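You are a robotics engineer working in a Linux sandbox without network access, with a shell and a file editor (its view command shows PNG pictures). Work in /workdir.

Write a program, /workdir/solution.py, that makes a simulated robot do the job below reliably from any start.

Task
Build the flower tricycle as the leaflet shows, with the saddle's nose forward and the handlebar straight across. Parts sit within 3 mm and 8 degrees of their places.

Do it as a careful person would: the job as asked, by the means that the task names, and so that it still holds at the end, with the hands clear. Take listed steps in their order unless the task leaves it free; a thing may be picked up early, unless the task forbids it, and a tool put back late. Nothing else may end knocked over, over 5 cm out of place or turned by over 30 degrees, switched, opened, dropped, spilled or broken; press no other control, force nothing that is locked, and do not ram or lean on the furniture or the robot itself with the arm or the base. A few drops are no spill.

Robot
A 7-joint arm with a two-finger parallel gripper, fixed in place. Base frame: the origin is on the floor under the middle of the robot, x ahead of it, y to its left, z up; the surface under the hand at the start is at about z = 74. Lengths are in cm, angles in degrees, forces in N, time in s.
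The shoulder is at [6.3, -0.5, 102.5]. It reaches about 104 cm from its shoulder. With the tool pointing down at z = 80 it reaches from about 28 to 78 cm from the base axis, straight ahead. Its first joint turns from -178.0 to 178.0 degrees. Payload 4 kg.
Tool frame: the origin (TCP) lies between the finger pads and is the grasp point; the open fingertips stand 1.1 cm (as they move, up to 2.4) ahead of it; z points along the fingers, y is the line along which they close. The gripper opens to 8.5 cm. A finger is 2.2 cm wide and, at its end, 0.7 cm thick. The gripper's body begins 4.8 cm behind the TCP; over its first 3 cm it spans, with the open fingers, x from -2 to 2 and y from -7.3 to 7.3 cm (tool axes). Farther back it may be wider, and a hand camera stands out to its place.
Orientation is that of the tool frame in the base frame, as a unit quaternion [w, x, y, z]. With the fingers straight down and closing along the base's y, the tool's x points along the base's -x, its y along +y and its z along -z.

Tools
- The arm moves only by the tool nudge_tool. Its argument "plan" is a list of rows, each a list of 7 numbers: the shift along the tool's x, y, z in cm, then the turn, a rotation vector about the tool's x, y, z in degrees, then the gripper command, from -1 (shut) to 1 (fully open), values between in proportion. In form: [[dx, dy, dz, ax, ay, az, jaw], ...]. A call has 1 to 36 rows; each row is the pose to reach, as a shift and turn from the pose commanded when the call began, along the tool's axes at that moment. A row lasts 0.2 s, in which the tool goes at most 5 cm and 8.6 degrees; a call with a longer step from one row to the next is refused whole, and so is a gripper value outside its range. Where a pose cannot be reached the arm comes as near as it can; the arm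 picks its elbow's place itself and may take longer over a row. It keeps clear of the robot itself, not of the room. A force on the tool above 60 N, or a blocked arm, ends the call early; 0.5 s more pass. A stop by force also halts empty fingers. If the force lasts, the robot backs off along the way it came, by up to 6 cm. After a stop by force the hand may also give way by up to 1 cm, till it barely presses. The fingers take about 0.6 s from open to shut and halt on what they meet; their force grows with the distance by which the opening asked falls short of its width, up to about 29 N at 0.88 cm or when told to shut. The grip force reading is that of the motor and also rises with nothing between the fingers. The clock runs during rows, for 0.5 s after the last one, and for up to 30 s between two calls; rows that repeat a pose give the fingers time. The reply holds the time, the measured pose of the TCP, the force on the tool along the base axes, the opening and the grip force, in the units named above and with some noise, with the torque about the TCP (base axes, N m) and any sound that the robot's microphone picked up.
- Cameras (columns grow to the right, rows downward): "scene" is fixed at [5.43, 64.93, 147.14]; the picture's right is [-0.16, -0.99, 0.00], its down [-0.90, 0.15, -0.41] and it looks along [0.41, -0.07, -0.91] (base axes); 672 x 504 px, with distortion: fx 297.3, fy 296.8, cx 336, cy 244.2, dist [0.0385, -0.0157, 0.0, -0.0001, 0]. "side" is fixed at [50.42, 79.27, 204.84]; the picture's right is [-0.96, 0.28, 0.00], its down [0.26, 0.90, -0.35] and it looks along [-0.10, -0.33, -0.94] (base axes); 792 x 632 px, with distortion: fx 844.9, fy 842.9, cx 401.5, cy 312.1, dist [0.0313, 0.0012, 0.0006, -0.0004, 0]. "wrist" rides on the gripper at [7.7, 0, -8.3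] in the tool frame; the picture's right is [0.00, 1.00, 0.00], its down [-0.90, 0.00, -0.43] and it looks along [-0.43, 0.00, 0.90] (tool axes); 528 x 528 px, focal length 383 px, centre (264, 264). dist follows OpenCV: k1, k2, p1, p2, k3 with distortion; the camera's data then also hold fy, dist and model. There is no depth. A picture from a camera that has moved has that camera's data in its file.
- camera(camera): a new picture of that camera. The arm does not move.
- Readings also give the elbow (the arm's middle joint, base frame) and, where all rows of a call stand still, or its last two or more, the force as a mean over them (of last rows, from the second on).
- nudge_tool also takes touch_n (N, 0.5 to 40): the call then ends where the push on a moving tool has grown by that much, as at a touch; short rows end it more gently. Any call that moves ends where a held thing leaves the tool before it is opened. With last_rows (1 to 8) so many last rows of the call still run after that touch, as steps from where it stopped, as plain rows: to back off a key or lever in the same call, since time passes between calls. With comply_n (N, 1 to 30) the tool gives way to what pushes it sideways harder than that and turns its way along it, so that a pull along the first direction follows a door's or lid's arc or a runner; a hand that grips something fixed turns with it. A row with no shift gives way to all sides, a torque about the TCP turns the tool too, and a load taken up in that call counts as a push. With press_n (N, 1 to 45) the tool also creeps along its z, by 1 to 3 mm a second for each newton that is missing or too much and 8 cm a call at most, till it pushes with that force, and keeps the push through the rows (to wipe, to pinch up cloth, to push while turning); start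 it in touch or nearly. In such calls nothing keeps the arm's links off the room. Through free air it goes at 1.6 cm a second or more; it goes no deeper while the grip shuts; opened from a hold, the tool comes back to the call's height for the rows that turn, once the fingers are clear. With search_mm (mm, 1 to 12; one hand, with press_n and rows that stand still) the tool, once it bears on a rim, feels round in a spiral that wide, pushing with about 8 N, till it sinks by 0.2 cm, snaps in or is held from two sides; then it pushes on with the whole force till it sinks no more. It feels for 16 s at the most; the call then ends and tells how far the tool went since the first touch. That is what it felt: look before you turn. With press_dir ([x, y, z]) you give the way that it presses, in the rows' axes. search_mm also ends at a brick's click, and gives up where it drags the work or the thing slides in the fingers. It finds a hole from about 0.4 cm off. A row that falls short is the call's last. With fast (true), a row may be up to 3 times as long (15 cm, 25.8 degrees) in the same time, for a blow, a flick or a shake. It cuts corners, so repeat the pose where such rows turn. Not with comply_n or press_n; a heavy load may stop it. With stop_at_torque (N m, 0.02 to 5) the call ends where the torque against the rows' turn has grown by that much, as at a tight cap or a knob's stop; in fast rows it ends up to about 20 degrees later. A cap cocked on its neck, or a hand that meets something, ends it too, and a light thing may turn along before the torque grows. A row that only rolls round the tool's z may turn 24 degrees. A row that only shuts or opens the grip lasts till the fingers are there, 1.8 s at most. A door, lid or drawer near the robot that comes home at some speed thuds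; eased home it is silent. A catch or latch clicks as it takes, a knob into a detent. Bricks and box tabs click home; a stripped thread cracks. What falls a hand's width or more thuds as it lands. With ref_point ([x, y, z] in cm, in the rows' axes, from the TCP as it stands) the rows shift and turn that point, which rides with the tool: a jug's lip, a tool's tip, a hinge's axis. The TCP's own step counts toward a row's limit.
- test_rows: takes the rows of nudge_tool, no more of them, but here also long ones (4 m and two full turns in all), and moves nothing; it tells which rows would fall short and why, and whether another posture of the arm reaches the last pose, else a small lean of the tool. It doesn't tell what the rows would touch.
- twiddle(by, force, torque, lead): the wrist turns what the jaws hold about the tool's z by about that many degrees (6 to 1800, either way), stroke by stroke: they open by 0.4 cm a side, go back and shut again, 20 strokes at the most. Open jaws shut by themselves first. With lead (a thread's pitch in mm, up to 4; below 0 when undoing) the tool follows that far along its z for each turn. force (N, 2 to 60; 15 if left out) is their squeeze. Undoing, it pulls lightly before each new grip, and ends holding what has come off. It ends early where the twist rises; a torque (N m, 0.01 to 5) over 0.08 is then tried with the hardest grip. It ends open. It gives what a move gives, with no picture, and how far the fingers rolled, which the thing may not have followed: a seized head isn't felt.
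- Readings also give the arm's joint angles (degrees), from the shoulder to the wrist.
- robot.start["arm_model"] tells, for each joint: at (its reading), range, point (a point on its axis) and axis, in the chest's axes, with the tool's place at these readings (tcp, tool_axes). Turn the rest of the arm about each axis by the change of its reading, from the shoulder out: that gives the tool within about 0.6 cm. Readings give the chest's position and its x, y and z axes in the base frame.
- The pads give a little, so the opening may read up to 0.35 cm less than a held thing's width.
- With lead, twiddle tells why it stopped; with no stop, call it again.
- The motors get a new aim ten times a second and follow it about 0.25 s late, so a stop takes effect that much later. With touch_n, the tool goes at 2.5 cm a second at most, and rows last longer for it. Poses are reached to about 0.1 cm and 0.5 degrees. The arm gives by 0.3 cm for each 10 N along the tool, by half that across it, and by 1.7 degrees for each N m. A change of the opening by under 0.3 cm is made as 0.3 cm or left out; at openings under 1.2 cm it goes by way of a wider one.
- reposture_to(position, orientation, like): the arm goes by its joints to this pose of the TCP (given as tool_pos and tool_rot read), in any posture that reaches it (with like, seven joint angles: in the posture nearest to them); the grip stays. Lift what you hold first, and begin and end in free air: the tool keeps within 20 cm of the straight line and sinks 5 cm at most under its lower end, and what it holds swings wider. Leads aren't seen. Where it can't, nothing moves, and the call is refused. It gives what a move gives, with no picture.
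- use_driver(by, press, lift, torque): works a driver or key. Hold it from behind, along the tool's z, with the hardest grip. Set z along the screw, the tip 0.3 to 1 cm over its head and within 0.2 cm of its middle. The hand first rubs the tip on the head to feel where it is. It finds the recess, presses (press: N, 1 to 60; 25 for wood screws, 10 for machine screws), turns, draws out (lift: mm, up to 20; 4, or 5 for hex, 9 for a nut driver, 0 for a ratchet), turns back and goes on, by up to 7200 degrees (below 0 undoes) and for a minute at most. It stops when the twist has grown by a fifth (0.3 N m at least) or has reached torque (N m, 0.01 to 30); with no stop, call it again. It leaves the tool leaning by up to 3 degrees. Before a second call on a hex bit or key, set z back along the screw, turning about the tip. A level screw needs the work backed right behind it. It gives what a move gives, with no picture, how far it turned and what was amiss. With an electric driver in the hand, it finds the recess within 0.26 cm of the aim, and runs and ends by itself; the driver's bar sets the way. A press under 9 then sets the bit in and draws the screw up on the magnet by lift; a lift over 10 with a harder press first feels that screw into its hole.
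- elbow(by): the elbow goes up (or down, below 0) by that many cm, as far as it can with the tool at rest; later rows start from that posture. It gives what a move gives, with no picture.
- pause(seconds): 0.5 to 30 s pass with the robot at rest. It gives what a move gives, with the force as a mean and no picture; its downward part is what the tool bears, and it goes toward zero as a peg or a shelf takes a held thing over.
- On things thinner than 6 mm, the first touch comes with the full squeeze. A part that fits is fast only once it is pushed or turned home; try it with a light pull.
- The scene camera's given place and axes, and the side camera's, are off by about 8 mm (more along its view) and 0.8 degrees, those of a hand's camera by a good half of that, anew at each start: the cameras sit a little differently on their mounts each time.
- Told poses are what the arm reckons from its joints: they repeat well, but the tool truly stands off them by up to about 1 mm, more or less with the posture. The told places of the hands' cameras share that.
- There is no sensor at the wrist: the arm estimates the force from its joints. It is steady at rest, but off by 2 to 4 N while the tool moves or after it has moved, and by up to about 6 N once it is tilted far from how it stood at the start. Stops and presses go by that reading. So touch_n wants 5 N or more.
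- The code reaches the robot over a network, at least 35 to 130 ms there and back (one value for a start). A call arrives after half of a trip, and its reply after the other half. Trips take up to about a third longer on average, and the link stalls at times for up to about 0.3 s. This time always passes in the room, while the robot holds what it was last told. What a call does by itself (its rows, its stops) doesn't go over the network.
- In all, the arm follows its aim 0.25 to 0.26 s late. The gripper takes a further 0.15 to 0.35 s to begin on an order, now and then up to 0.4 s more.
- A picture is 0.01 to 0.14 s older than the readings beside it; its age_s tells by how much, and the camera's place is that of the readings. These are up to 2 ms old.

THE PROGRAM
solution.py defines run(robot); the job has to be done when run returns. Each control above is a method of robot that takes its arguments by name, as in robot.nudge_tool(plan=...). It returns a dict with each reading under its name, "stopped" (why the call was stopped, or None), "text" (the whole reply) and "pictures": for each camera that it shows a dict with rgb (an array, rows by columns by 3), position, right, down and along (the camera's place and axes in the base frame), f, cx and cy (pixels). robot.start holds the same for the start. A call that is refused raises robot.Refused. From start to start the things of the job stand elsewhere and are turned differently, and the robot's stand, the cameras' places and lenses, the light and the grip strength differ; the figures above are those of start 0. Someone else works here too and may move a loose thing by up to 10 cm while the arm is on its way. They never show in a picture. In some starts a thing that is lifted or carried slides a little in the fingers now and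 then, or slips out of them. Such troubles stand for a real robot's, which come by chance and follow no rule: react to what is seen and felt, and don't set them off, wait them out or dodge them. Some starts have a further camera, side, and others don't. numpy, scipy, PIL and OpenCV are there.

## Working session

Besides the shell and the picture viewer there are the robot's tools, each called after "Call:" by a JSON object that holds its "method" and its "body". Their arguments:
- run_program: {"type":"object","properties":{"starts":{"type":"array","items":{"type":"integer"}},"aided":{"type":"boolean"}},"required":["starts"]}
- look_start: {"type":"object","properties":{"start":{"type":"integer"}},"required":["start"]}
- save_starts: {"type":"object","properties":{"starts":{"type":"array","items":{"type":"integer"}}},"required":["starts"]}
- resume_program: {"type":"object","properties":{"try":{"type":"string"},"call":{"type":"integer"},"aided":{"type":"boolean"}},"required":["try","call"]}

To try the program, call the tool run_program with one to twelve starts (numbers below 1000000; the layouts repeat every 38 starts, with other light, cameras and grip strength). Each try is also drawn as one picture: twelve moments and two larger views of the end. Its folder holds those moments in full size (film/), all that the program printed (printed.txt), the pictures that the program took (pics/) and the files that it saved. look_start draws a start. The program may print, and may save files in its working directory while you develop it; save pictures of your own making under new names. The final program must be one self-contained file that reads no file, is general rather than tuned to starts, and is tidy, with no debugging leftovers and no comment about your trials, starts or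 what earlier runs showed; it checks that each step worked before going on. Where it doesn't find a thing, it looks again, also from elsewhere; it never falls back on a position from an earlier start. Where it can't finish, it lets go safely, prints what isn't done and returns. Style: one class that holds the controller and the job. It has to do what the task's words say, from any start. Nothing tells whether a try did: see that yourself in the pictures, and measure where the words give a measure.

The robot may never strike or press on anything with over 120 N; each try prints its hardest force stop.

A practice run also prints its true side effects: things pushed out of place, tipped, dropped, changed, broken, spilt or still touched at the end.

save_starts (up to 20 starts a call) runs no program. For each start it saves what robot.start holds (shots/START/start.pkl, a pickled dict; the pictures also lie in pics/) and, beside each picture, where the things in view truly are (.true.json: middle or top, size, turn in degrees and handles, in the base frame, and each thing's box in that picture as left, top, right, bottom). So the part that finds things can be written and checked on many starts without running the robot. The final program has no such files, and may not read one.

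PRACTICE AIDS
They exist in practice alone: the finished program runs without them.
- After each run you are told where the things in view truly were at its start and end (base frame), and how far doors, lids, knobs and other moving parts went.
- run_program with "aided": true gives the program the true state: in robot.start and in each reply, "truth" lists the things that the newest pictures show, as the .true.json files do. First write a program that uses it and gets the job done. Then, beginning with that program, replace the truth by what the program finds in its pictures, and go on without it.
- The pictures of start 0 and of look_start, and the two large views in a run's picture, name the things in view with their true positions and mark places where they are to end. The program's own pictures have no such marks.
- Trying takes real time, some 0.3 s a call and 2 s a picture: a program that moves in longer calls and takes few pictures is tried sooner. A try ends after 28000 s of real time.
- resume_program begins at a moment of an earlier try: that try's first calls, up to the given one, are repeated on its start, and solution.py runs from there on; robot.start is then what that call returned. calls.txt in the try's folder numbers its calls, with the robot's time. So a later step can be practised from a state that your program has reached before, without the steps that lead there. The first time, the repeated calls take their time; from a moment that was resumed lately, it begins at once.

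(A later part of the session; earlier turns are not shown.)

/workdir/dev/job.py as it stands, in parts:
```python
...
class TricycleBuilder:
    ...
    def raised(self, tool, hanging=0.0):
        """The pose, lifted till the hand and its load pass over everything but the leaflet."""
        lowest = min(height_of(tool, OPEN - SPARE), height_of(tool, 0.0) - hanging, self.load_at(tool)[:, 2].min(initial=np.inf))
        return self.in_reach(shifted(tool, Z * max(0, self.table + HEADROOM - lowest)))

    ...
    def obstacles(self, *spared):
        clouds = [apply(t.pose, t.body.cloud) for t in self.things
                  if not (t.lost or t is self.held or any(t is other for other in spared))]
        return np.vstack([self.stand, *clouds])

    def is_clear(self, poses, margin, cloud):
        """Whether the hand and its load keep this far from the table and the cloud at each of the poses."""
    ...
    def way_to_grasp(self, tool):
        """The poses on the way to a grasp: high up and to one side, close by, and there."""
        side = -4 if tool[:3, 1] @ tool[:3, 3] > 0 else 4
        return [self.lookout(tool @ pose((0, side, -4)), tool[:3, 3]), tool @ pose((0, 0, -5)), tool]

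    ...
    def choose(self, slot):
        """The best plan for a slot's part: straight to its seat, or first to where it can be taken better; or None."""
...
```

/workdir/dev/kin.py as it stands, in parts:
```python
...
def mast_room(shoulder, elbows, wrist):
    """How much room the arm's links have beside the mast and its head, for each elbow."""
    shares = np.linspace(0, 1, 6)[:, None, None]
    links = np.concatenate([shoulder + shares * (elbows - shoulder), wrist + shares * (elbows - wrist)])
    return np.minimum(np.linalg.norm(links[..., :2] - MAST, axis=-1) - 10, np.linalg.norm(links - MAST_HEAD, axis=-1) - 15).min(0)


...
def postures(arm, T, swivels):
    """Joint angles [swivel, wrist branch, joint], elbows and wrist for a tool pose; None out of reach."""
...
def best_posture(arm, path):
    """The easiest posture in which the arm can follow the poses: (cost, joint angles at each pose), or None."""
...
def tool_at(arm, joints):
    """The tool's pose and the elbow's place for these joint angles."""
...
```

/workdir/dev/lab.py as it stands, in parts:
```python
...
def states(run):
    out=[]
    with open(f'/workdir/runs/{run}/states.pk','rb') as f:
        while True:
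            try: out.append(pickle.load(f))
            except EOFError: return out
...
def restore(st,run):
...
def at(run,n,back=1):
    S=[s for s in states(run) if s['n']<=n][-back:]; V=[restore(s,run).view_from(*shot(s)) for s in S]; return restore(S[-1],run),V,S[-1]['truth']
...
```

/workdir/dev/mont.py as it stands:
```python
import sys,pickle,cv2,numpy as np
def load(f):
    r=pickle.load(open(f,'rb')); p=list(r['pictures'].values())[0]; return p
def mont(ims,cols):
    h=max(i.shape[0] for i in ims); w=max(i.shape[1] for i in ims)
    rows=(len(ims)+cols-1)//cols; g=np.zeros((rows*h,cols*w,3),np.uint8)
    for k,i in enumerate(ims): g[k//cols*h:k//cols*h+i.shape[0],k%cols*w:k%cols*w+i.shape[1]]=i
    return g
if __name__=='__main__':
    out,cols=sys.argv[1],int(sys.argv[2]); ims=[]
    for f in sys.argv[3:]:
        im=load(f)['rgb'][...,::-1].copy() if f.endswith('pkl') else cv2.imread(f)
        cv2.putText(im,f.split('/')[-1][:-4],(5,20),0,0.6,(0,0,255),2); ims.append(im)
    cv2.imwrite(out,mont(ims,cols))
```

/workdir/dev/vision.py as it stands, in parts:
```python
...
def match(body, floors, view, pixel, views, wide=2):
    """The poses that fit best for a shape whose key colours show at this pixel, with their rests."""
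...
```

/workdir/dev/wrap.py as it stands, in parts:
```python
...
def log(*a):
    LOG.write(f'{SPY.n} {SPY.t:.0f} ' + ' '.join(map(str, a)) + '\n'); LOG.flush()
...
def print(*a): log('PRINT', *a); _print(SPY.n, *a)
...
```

View /tmp/v.png

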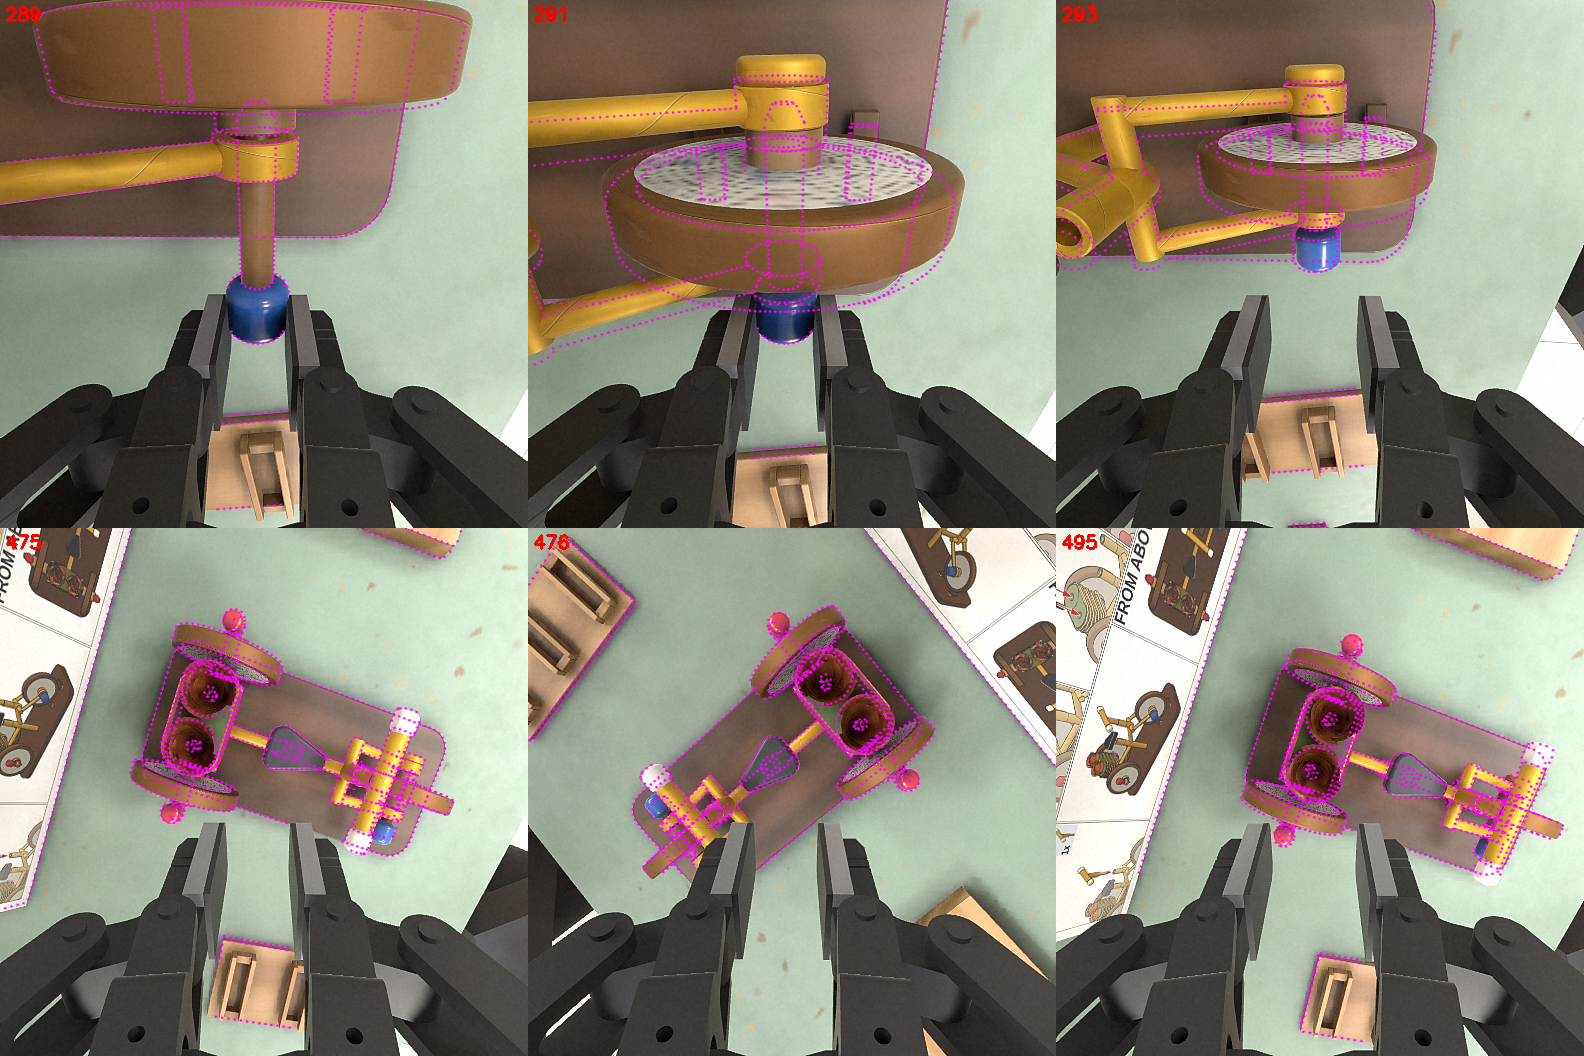

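```bash
cd /workdir; sh dev/L 022_start10 132 215 175 | grep -v "locate\|^[0-9]* rep 0 .*w 8.[45]\|nud 3 .* w 8.[45]" | head -70; echo; sh dev/L 022_start3 112 136 150 | head -24; sh dev/L 022_start6 60 82 150 | grep -v "w 8.5"
```

```text
132 nud 6 [22.67,43.8,88.79] F[-1.0,-0.5,0.4] w 2.44 0.0 
133 MOUNTED left linchpin 1 True [-0.07,0.01,-0.06,3.42] err [-0.19,0.05,-0.02] tilt 3/6
133 PLAN right linchpin to table cost 21.0 w 3.9 8 7 cpu 11
134 nud 2 [22.66,43.76,95.51] F[-0.8,-0.2,0.4] w 2.44 0.1 
135 rep 0 [42.62,10.3,95.58] F[-0.9,-0.4,-0.1] w 2.44 0.1 [ 12 20 0 100 -4 66 150]
138 nud 6 [44.25,14.02,81.65] F[-1.4,-1.4,0.6] w 5.04 0.1 
140 nud 11 {'touch_n': 9} [43.64,14.21,76.75] F[-1.1,-1.4,2.1] w 5.04 0.1 
142 nud 3 [43.64,14.21,76.75] F[-1.1,-1.3,2.1] w 3.84 32.1 
143 nud 5 [43.68,14.21,79.2] F[-0.9,-0.2,-0.5] w 2.4 0.1 stopped in row 4: the held thing left the tool
143 PRINT right linchpin: the pin left the fingers
145 nud 5 [43.7,14.18,95.69] F[-0.3,0.0,-1.0] w 8.48 0.1 
156 EXAMINED pin [42.8,12.77,74.85] err [0.71,0.03,0.05] tilt 90/90 settled True cpu 3
156 PLAN right linchpin to table cost 11.2 w 1.58 -15 -15 cpu 6
158 PRINT right linchpin: the pin lies otherwise than planned for
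167 EXAMINED pin [42.0,12.91,74.84] err [-0.09,0.16,0.04] tilt 90/90 settled True cpu 1
167 PLAN right linchpin to table cost 14.8 w 1.58 -15 -15 cpu 7
170 nud 6 [43.22,12.78,81.8] F[-1.8,-0.1,-0.3] w 2.72 0.1 
172 nud 12 {'touch_n': 9} [41.99,12.88,76.95] F[-0.1,-0.6,1.8] w 2.72 0.1 
174 nud 3 [41.99,12.88,76.95] F[-0.1,-0.6,1.7] w 1.56 25.5 
175 nud 5 [41.95,12.9,79.97] F[-1.8,-1.0,-1.4] w 1.56 25.3 
175 LOW 7 7 7 7 7 6 6 4 4 6 8 10 12 13 14 14 14 14 14 14 14 12 12 13 13 13 13 13 11 9 7 5 4 4 4 4 4 4 4 4 4 4 4 6 6 cpu 0.0
176 nud 36 [22.5,34.64,90.08] F[-1.1,-2.3,0.3] w 0.64 0.1 heard: thud stopped in row 30: the held thing left the tool
176 PRINT right linchpin: the pin left the fingers
178 nud 2 [22.5,34.7,95.74] F[0.2,-0.3,-0.6] w 8.48 0.0 
183 EXAMINED pin [9.68,34.79,74.85] err [-0.15,0.07,0.05] tilt 90/90 settled True cpu 0
183 PLAN right linchpin to head tube cost 9.4 w 1.58 0 90 cpu 1
186 nud 6 [11.68,33.89,81.93] F[-0.3,-0.1,1.0] w 2.64 0.1 
188 nud 2 [12.44,33.65,81.94] F[-1.5,-1.0,1.0] w 2.68 0.2 
189 nud 12 {'touch_n': 9} [12.44,33.66,76.92] F[-0.8,1.1,1.4] w 2.64 0.0 
191 nud 3 [12.45,33.68,76.94] F[-0.9,1.1,1.4] w 1.56 29.7 
192 nud 5 [12.48,33.7,79.95] F[-1.4,-0.3,0.5] w 1.56 29.6 
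192 LOW 4 4 5 5 6 6 7 7 7 8 8 8 9 9 9 9 9 9 9 10 11 11 11 12 12 13 13 13 13 13 12 12 13 13 13 14 15 16 18 18 18 18 18 18 18 18 17 16 16 16 16 16 15 15 16 16 17 19 19 cpu 0.0
193 nud 36 [27.36,35.7,89.74] F[-1.6,-0.1,-1.2] w 1.56 29.9 
194 nud 26 [37.11,36.99,95.96] F[-2.2,-0.4,0.2] w 1.56 29.7 
195 grip pin [0.1,0.0,0.11,0.0,-1.57,-0.05] err [-0.14,0.06,-0.04] tilt 2/0
195 PRINT right linchpin: the hand has no room at the seat
195 PLAN right linchpin to head tube cost 9.5 w 1.58 1 91 cpu 0
195 LOW 19 19 17 16 16 16 17 17 17 17 17 17 17 16 16 16 17 17 17 17 19 19 cpu 0.0
196 nud 25 [36.74,36.59,95.82] F[-1.7,-0.3,-1.6] w 1.56 30.4 
197 grip pin [0.01,-0.0,0.01,0.06,-0.24,-0.08] err [-0.14,0.13,-0.02] tilt 1/1
198 nud 2 [36.72,36.59,95.82] F[-1.8,-0.4,-1.6] w 1.56 30.0 
199 grip pin [-0.0,-0.0,0.0,0.0,-0.16,-0.03] err [-0.05,0.14,-0.02] tilt 1/1
200 nud 4 [36.73,36.51,90.78] F[-2.2,-0.9,-0.9] w 1.56 29.9 
201 grip pin [-0.01,0.0,0.0,-0.09,-0.17,0.11] err [-0.16,0.06,-0.05] tilt 1/2
202 nud 2 [36.89,36.38,90.86] F[-2.5,-0.4,-0.3] w 1.56 29.5 
203 nud 10 {'touch_n': 8} [36.9,36.38,88.36] F[-1.9,-0.8,4.2] w 1.56 30.3 
204 grip pin [0.0,0.01,-0.0,0.05,0.38,0.26] err [-0.1,0.12,-0.05] tilt 1/2
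205 nud 3 [36.89,36.37,88.17] F[-1.2,-0.3,1.3] w 2.44 0.0 
206 nud 6 [39.16,31.93,87.99] F[-1.6,0.4,-0.5] w 2.44 0.1 
207 MOUNTED head tube 1 True [0.01,0.01,0.01,1.3] err [-0.01,-0.04,0.14] tilt 1/5
207 PLAN right linchpin to right linchpin cost 1.1 w 1.58 0 -1 cpu 5
208 nud 4 [39.09,31.92,101.39] F[-1.2,0.5,-0.6] w 2.44 0.0 
209 rep 0 [55.23,6.18,116.82] F[-1.0,-0.9,-0.2] w 2.44 0.1 [-31 16 -47 74 7 75 81]
210 rep 0 [49.41,25.08,114.21] F[-0.7,-1.1,0.0] w 2.44 0.1 [ 9 16 -26 74 4 75 -10]
211 rep 0 [36.41,40.09,113.23] F[0.6,0.0,1.3] w 2.44 0.2 [ 50 15 -3 75 1 75 -100]
212 rep 0 [32.93,35.5,95.5] F[-0.3,-0.5,2.7] w 2.44 0.0 [ 52 23 0 95 0 62 -100]
214 MOUNTED head tube 1 True [-0.01,0.01,0.17,0.72] err [-0.03,-0.04,0.3] tilt 1/5
215 nud 3 [36.04,38.23,95.5] F[-2.0,-1.1,-0.3] w 2.72 0.1 

112 nud 2 [31.96,45.04,95.49] F[-0.8,-0.9,0.2] w 2.44 0.0 
113 rep 0 [57.64,25.51,95.62] F[-0.6,0.0,-0.1] w 2.44 0.1 [24 36 0 74 -5 65 38]
114 nud 3 [57.64,25.53,95.64] F[-0.5,0.0,-0.1] w 8.52 0.1 
115 locate pin 1 moved [0.0,0.06,-0.01,-0.0,-0.03,-0.97] err [0.06,-0.01,0.04] tilt 90/90
116 nud 6 [60.93,23.5,81.61] F[-1.3,-1.3,1.1] w 4.84 0.0 
117 locate pin 2 moved [-0.02,0.06,0.0,-0.0,0.01,0.58] err [0.03,0.05,0.05] tilt 90/90
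118 nud 11 {'touch_n': 9} [61.27,24.08,76.75] F[0.5,-1.7,0.2] w 4.84 0.0 
120 nud 3 [61.27,24.07,76.76] F[0.4,-1.7,0.3] w 2.72 0.1 
121 nud 3 [61.27,24.07,76.76] F[0.5,-1.6,0.3] w 4.84 0.0 
122 nud 3 [60.99,23.49,81.72] F[0.5,-1.5,0.3] w 4.84 0.1 
122 PRINT right linchpin: the fingers did not close on the pin
123 nud 3 [60.98,23.5,81.7] F[0.5,-1.4,0.4] w 8.52 0.1 
124 nud 4 [60.93,23.43,95.63] F[0.5,0.1,-1.2] w 8.52 0.1 
125 rep 0 [52.7,21.29,107.72] F[1.2,0.1,0.4] w 8.52 0.0 [26 9 1 97 2 46 -4]
127 rep 0 [60.58,22.29,96.04] F[1.0,-1.8,-0.9] w 8.52 0.0 [ 24 38 2 69 0 68 -83]
128 nud 3 [60.55,22.26,96.03] F[1.0,-1.5,-0.9] w 8.52 0.1 
130 rep 0 [61.27,24.38,96.18] F[-0.5,-1.4,1.4] w 8.52 0.0 [24 38 0 67 1 67 -3]
131 nud 3 [61.26,24.39,96.17] F[-0.6,-1.4,1.6] w 8.52 0.1 
133 rep 0 [59.27,25.49,96.02] F[-0.1,-0.7,0.3] w 8.52 0.1 [25 38 0 69 -2 68 79]
134 nud 3 [59.26,25.48,96.01] F[0.0,-0.6,0.2] w 8.52 0.1 
135 EXAMINED pin [61.18,24.31,74.83] err [0.04,-0.04,0.03] tilt 90/90 settled True cpu 1
135 PLAN right linchpin to table cost 12.2 w 1.58 8 7 cpu 6
136 rep 0 [59.13,27.76,95.56] F[0.2,-0.1,0.1] w 8.52 0.0 [27 38 0 69 0 65 3]
68 EXAMINED wheel [21.73,44.4,78.84] err [0.03,0.0,-0.06] tilt 40/140 settled False cpu 50
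68 PLAN left rear wheel to left rear wheel cost 10.0 w 2.0 15 -38 cpu 1
70 locate wheel 1 moved [-0.02,0.01,-0.0,-0.06,0.12,-0.06] err [0.01,0.01,-0.06] tilt 40/140
71 nud 4 [21.58,44.19,87.0] F[1.7,0.4,0.4] w 3.16 0.0 
72 locate wheel 2 moved [0.04,0.01,0.04,-0.11,-0.21,0.2] err [0.05,0.02,-0.03] tilt 40/140
73 nud 11 {'touch_n': 9} [22.19,45.28,82.27] F[1.8,0.0,0.4] w 3.16 0.0 
75 nud 3 [22.2,45.27,82.32] F[1.9,-0.1,1.0] w 1.97 23.3 
76 nud 5 [22.27,45.27,85.27] F[0.6,0.8,-0.4] w 1.97 22.6 
76 LOW 9 9 8 7 5 5 4 4 6 8 9 11 13 15 15 15 15 15 15 14 14 13 12 11 10 10 10 10 9 cpu 0.0
77 nud 36 [54.27,31.89,90.52] F[0.2,-1.7,0.1] w 1.97 23.0 
78 nud 6 [59.57,29.67,88.41] F[-0.4,-2.5,0.5] w 1.97 22.2 
79 locate frame 1 moved [-0.05,0.04,-0.0,-0.03,-0.04,-0.08] err [-0.07,0.02,0.02] tilt 0/0
79 grip wheel [0.01,0.03,0.05,0.0,-0.45,-0.25] err [0.07,-0.03,0.01] tilt 90/90
80 nud 3 [59.57,29.74,84.62] F[0.1,-1.4,-0.5] w 1.97 22.7 
81 locate frame 2 moved [0.01,-0.01,-0.0,0.02,0.07,0.12] err [-0.06,0.02,0.01] tilt 0/0
81 grip wheel [-0.0,0.0,0.01,-0.31,0.09,0.29] err [0.06,-0.06,0.04] tilt 90/90
82 nud 3 [58.01,31.04,81.62] F[0.9,-1.7,1.4] w 1.97 22.6 
```

```bash
cd /workdir; export OMP_NUM_THREADS=1 OPENBLAS_NUM_THREADS=1; sh dev/L 022_start6 182 188 170 | grep -v PLAN;  sh dev/L 022_start6 349 354 170; grep -c REFUSED runs/02[12]*/log.txt; cat > /tmp/a.py <<'E'
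exec(open('/workdir/dev/lab.py').read())
b,V,tr=at('022_start6',183); slot=b.steps[3]; p=b.parking.part
plan=b.choose(slot); stops=b.way_to_grasp(plan.lying@plan.grasp); q=best_posture(b.arm,stops)[1][0]
print(b.joints,q); cloud=b.obstacles()
up=b.raised(b.aim); now=min(postures(b.arm,up,np.arange(-60.,61,2))[0].reshape(-1,7),key=lambda j:np.abs(j-b.joints).sum()); print(now,up[:3,3],stops[0][:3,3])
middle=(now+q)/2; folded=[np.array([j[0],15,j[2]/2,75,j[4]/2,75,j[6]]) for j in (now,middle,q)]
def info(a,c):
    sh=np.linspace(0,1,3+int(np.abs(c-a).max()/5)); P=[tool_at(b.arm,a+s*(c-a))[0] for s in sh]; pl=np.array([T[:3,3] for T in P])
    return round(np.linalg.norm(pl-pl[0]-sh[:,None]*(pl[-1]-pl[0]),axis=1).max(),1), round(min(pl[0,2],pl[-1,2])-pl[:,2].min(),1), b.is_clear(P[1:-1],1.5,cloud)
for st in [[], [middle], [middle - [0, 12, 0, 0, 0, 0, 0]], folded[1:2], folded]:
    print([info(a,c) for a,c in zip([now,*st],[*st,q])])
E
python3 /tmp/a.py
```

```text
182 nud 6 [35.08,35.96,89.73] F[-1.2,2.8,1.5] w 2.43 0.1 
183 locate frame 1 moved [-0.01,-0.02,-0.01,-0.13,0.11,-0.24] err [-0.14,0.08,0.0] tilt 0/0
183 MOUNTED head tube 1 True [0.0,0.0,-0.02,0.39] err [-0.06,0.07,0.09] tilt 0/4
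184 nud 3 [35.12,36.04,97.73] F[-2.0,0.7,2.5] w 2.43 0.1 
184 REFUSED reposture_to it found no way there; nothing moved
184 PRINT right linchpin: the arm found no way to a pose
184 REFUSED reposture_to it found no way there; nothing moved
184 PRINT right linchpin: the arm found no way to a pose
184 REFUSED reposture_to it found no way there; nothing moved
184 PRINT right linchpin: the arm found no way to a pose
184 REFUSED reposture_to it found no way there; nothing moved
184 PRINT right linchpin: the arm found no way to a pose
185 rep 0 [38.42,29.26,94.46] F[-2.1,0.0,-1.9] w 2.43 0.1 [ 82 35 34 91 11 70 -100]
186 rep 0 [36.67,29.38,95.54] F[0.1,-1.0,0.1] w 2.43 0.0 [ 49 21 1 99 8 60 -94]
187 nud 3 [36.67,29.36,95.52] F[0.6,-1.0,0.3] w 8.53 0.1 
188 MOUNTED head tube 1 True [-0.03,0.05,-0.2,2.98] err [0.01,0.06,-0.09] tilt 3/4
350 nud 3 [69.36,29.21,76.82] F[-1.3,-1.3,0.1] w 3.4 17.4 
351 nud 5 [69.33,29.19,79.84] F[-0.4,-0.8,0.1] w 3.4 17.1 
352 nud 5 [69.03,28.97,95.82] F[-0.3,0.4,-0.2] w 3.4 17.5 
352 REFUSED reposture_to it found no way there; nothing moved
353 rep 0 [66.13,33.86,95.4] F[-3.6,2.5,0.8] w 2.89 0.2 [ 44 67 7 18 27 100 80] heard: thud stopped: the held thing left the tool
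354 nud 3 [66.29,33.54,95.41] F[-2.0,-0.1,0.5] w 8.53 0.1 
runs/021_start15/log.txt:0
runs/021_start31/log.txt:2
runs/021_start36/log.txt:0
runs/021_start4/log.txt:0
runs/021_start5/log.txt:0
runs/021_start7/log.txt:1
runs/022_start10/log.txt:0
runs/022_start12/log.txt:0
runs/022_start3/log.txt:0
runs/022_start6/log.txt:6
runs/022_start8/log.txt:0
runs/022_start9/log.txt:0
[ 115.    83.2   66.5   81.1    7.    76.  -110.4] [ 41.144  21.389  -0.     97.642   0.015  61.    112.949]
[ 113.672   73.927   64.323   80.95    16.059   78.775 -110.244] [35.095 36.013 97.733] [38.239 28.158 95.443]
[(np.float64(11.5), np.float64(8.6), False)]
[(np.float64(3.7), np.float64(0.0), False), (np.float64(2.2), np.float64(0.0), False)]
[(np.float64(4.2), np.float64(1.6), False), (np.float64(1.6), np.float64(0.9), True)]
[(np.float64(9.5), np.float64(2.9), True), (np.float64(2.0), np.float64(0.0), True)]
[(np.float64(6.8), np.float64(0.3), True), (np.float64(0.8), np.float64(0.0), True), (np.float64(0.8), np.float64(0.0), True), (np.float64(1.1), np.float64(0.0), True)]
```

```bash
cd /workdir; export OMP_NUM_THREADS=1 OPENBLAS_NUM_THREADS=1; cat > dev/t20.py <<'E'
# elbow's height and the links' room at each picture
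exec(open('/workdir/dev/lab.py').read())
for run in sys.argv[1:]:
    out=[]
    for st in states(run):
        if not st['things'] or any(t['pose'] is None for t in st['things']): continue
        b=restore(st,run); T,el=tool_at(b.arm,b.joints); wr=T[:3,3]-b.arm.hand*T[:3,2]; sh=np.linspace(0,1,8)[:,None]
        L=np.vstack([b.arm.shoulder+sh[3:]*(el-b.arm.shoulder),el+sh*(wr-el)]); c=b.obstacles()[len(b.stand):]
        q=best_posture(b.arm,[T]); e2=tool_at(b.arm,q[1][0])[1] if q else el*0
        out.append((st['n'],round(el[2]),round(e2[2]),round(cKDTree(c).query(L)[0].min()),round(mast_room(b.arm.shoulder,el[None],wr)[0]),b.joints.round().astype(int).tolist()))
    print(run,'least room',min(o[3] for o in out)); last=-99
    for o in out:
        if (o[1]<o[2]-8 or o[3]<11) and o[0]>last+12: print('  ',*o); last=o[0]
E
python3 dev/t20.py 022_start{3,6,8,9,10,12} 019_start{1,2}
```

```text
022_start3 least room 13
022_start6 least room 13
   173 111 127 23 -4 [114, 78, 71, 89, 12, 69, -106]
022_start8 least room 13
   145 106 125 20 11 [-25, 85, -76, 86, -3, 73, 102]
   171 133 142 38 11 [15, 43, -81, 107, 46, 71, 113]
   309 111 124 23 11 [-14, 78, -69, 75, -3, 87, 106]
022_start9 least room 11
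022_start10 least room 8
   100 98 120 20 11 [-7, 96, -95, 68, 16, 87, 87]
   195 86 121 12 11 [-15, 113, -111, 84, 32, 73, 72]
   361 112 121 20 11 [-4, 77, -58, 71, -19, 85, 115]
022_start12 least room 13
   80 103 125 22 11 [-70, 90, -84, 86, 6, 74, 94]
   129 113 125 22 11 [-66, 75, -62, 87, -17, 76, 115]
   333 115 124 24 11 [-57, 73, -60, 75, -11, 88, 113]
019_start1 least room 12
019_start2 least room 13
```

```bash
cd /workdir; sed -n 30,40p runs/022_start6/calls.txt; python3 - <<'E'
import re,glob,numpy as np
R=[]
for f in glob.glob('runs/022*/log.txt'):
    T={}
    for l in open(f.replace('log','calls')):
        m=re.match(r'\s*(\d+)\D+?(\w+).*?([\d.]+) s',l)
        if m: T[int(m[1])]=float(m[3])
    prev=None
    for l in open(f):
        m=re.match(r'(\d+) (\d+)  rep 0  \[([^]]*)\].*\[([^]]*)\]',l)
        if m:
            cur=(int(m[1]),np.array(m[3].split(','),float),np.array(m[4].split(),float))
            if prev and prev[0]==cur[0]-1 and cur[0] in T: R.append((np.abs(cur[2]-prev[2]).max(),np.abs(cur[2]-prev[2])[:4].max(),round(np.linalg.norm(cur[1]-prev[1])),round(T[cur[0]]-T[prev[0]],1)))
            prev=cur
print(sorted(R))
E
```

```text
30 114.3 s camera
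31 115.9 s nudge_tool
32 117.5 s nudge_tool
33 118.7 s nudge_tool
34 120.7 s nudge_tool
35 121.8 s nudge_tool
36 126.9 s reposture_to
37 127.0 s camera
38 132.6 s reposture_to
39 133.8 s nudge_tool
40 133.8 s camera
[(np.float64(17.0), np.float64(14.0), 22, 0.4), (np.float64(20.0), np.float64(20.0), 19, -0.3), (np.float64(24.0), np.float64(23.0), 6, 0.0), (np.float64(25.0), np.float64(25.0), 6, 0.0), (np.float64(26.0), np.float64(26.0), 5, 0.0), (np.float64(27.0), np.float64(27.0), 20, 0.0), (np.float64(27.0), np.float64(27.0), 21, 0.0), (np.float64(29.0), np.float64(29.0), 3, 0.1), (np.float64(30.0), np.float64(30.0), 1, -0.9), (np.float64(33.0), np.float64(33.0), 2, 0.3), (np.float64(36.0), np.float64(36.0), 17, -0.6), (np.float64(36.0), np.float64(36.0), 17, 0.4), (np.float64(37.0), np.float64(37.0), 7, 0.4), (np.float64(41.0), np.float64(33.0), 3, -0.1), (np.float64(44.0), np.float64(44.0), 12, -0.4), (np.float64(45.0), np.float64(31.0), 3, 0.0), (np.float64(45.0), np.float64(45.0), 7, -0.3), (np.float64(47.0), np.float64(47.0), 14, -0.2), (np.float64(48.0), np.float64(30.0), 2, 0.2), (np.float64(65.0), np.float64(65.0), 48, 0.6), (np.float64(65.0), np.float64(65.0), 83, -0.3), (np.float64(66.0), np.float64(66.0), 83, -0.2), (np.float64(67.0), np.float64(32.0), 3, 0.1), (np.float64(67.0), np.float64(67.0), 47, 0.6), (np.float64(69.0), np.float64(34.0), 5, 0.2), (np.float64(72.0), np.float64(72.0), 11, -0.2), (np.float64(90.0), np.float64(30.0), 1, -0.7), (np.float64(90.0), np.float64(41.0), 20, 0.2), (np.float64(90.0), np.float64(90.0), 80, -0.4), (np.float64(90.0), np.float64(90.0), 80, -0.1), (np.float64(91.0), np.float64(40.0), 20, 0.3), (np.float64(101.0), np.float64(55.0), 25, -0.1), (np.float64(102.0), np.float64(29.0), 5, -0.1), (np.float64(110.0), np.float64(36.0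), 26, 0.3), (np.float64(121.0), np.float64(38.0), 18, 0.9), (np.float64(122.0), np.float64(37.0), 18, -0.1), (np.float64(141.0), np.float64(34.0), 4, -0.1)]
```

```bash
cd /workdir; ls dev; wc -l dev/{geo,kin,models,palette,vision,plan,job,wrap}.py; cat dev/make.sh; cat dev/S; cat dev/L
```

```text
L
S
base.py
base2.py
boot.py
cal.py
cal_fing.py
cal_fing2.py
cal_frame.py
cal_holder.py
cal_parts.py
cal_strip.py
cal_strip2.py
e1.py
e2.py
ed.py
geo.py
geo_old.py
job.py
kin.py
lab.py
label.py
label2.py
make.sh
mkgrips.py
models.py
mont.py
palette.py
plan.py
resume.py
t1.py
t10.py
t11.py
t12.py
t13.py
t14.py
t15.py
t16.py
t17.py
t18.py
t19.py
t2.py
t20.py
t3.py
t4.py
t5.py
t6.py
t7.py
t8.py
t8b.py
t9.py
train.py
v.py
vision.py
wrap.py
wrap_r.py
z.py
   216 dev/geo.py
   119 dev/kin.py
   247 dev/models.py
    25 dev/palette.py
   297 dev/vision.py
   148 dev/plan.py
  1039 dev/job.py
    96 dev/wrap.py
  2187 total
cd /workdir/dev; cat geo.py kin.py models.py palette.py vision.py plan.py job.py ${1:-wrap.py} > ../solution.py; python3 -m py_compile ../solution.py; rm -rf ../__pycache__; wc -l ../solution.py
#!/bin/sh
# S run : plans, troubles and pushes
grep -E "PLAN|LOW|HIGH|DROP|EXAMINED|SHOVE|MOUNTED|PRINT|REFUSED|END|touch_n': 8|press_n|heard|Error|stopped" /workdir/runs/$1/log.txt | awk -v a=${2:-0} '$1>=a' | sed 's/  */ /g' | cut -d' ' -f1,3- | cut -c1-${3:-260}
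#!/bin/sh
# L run from to : compact log
grep -v PICTURE /workdir/runs/$1/log.txt | awk -v a=${2:-0} -v b=${3:-99999} '$1>=a && $1<=b' | sed 's/ e\[[^]]*\]//; s/  */ /g' | cut -d' ' -f1,3- | cut -c1-${4:-220}
```

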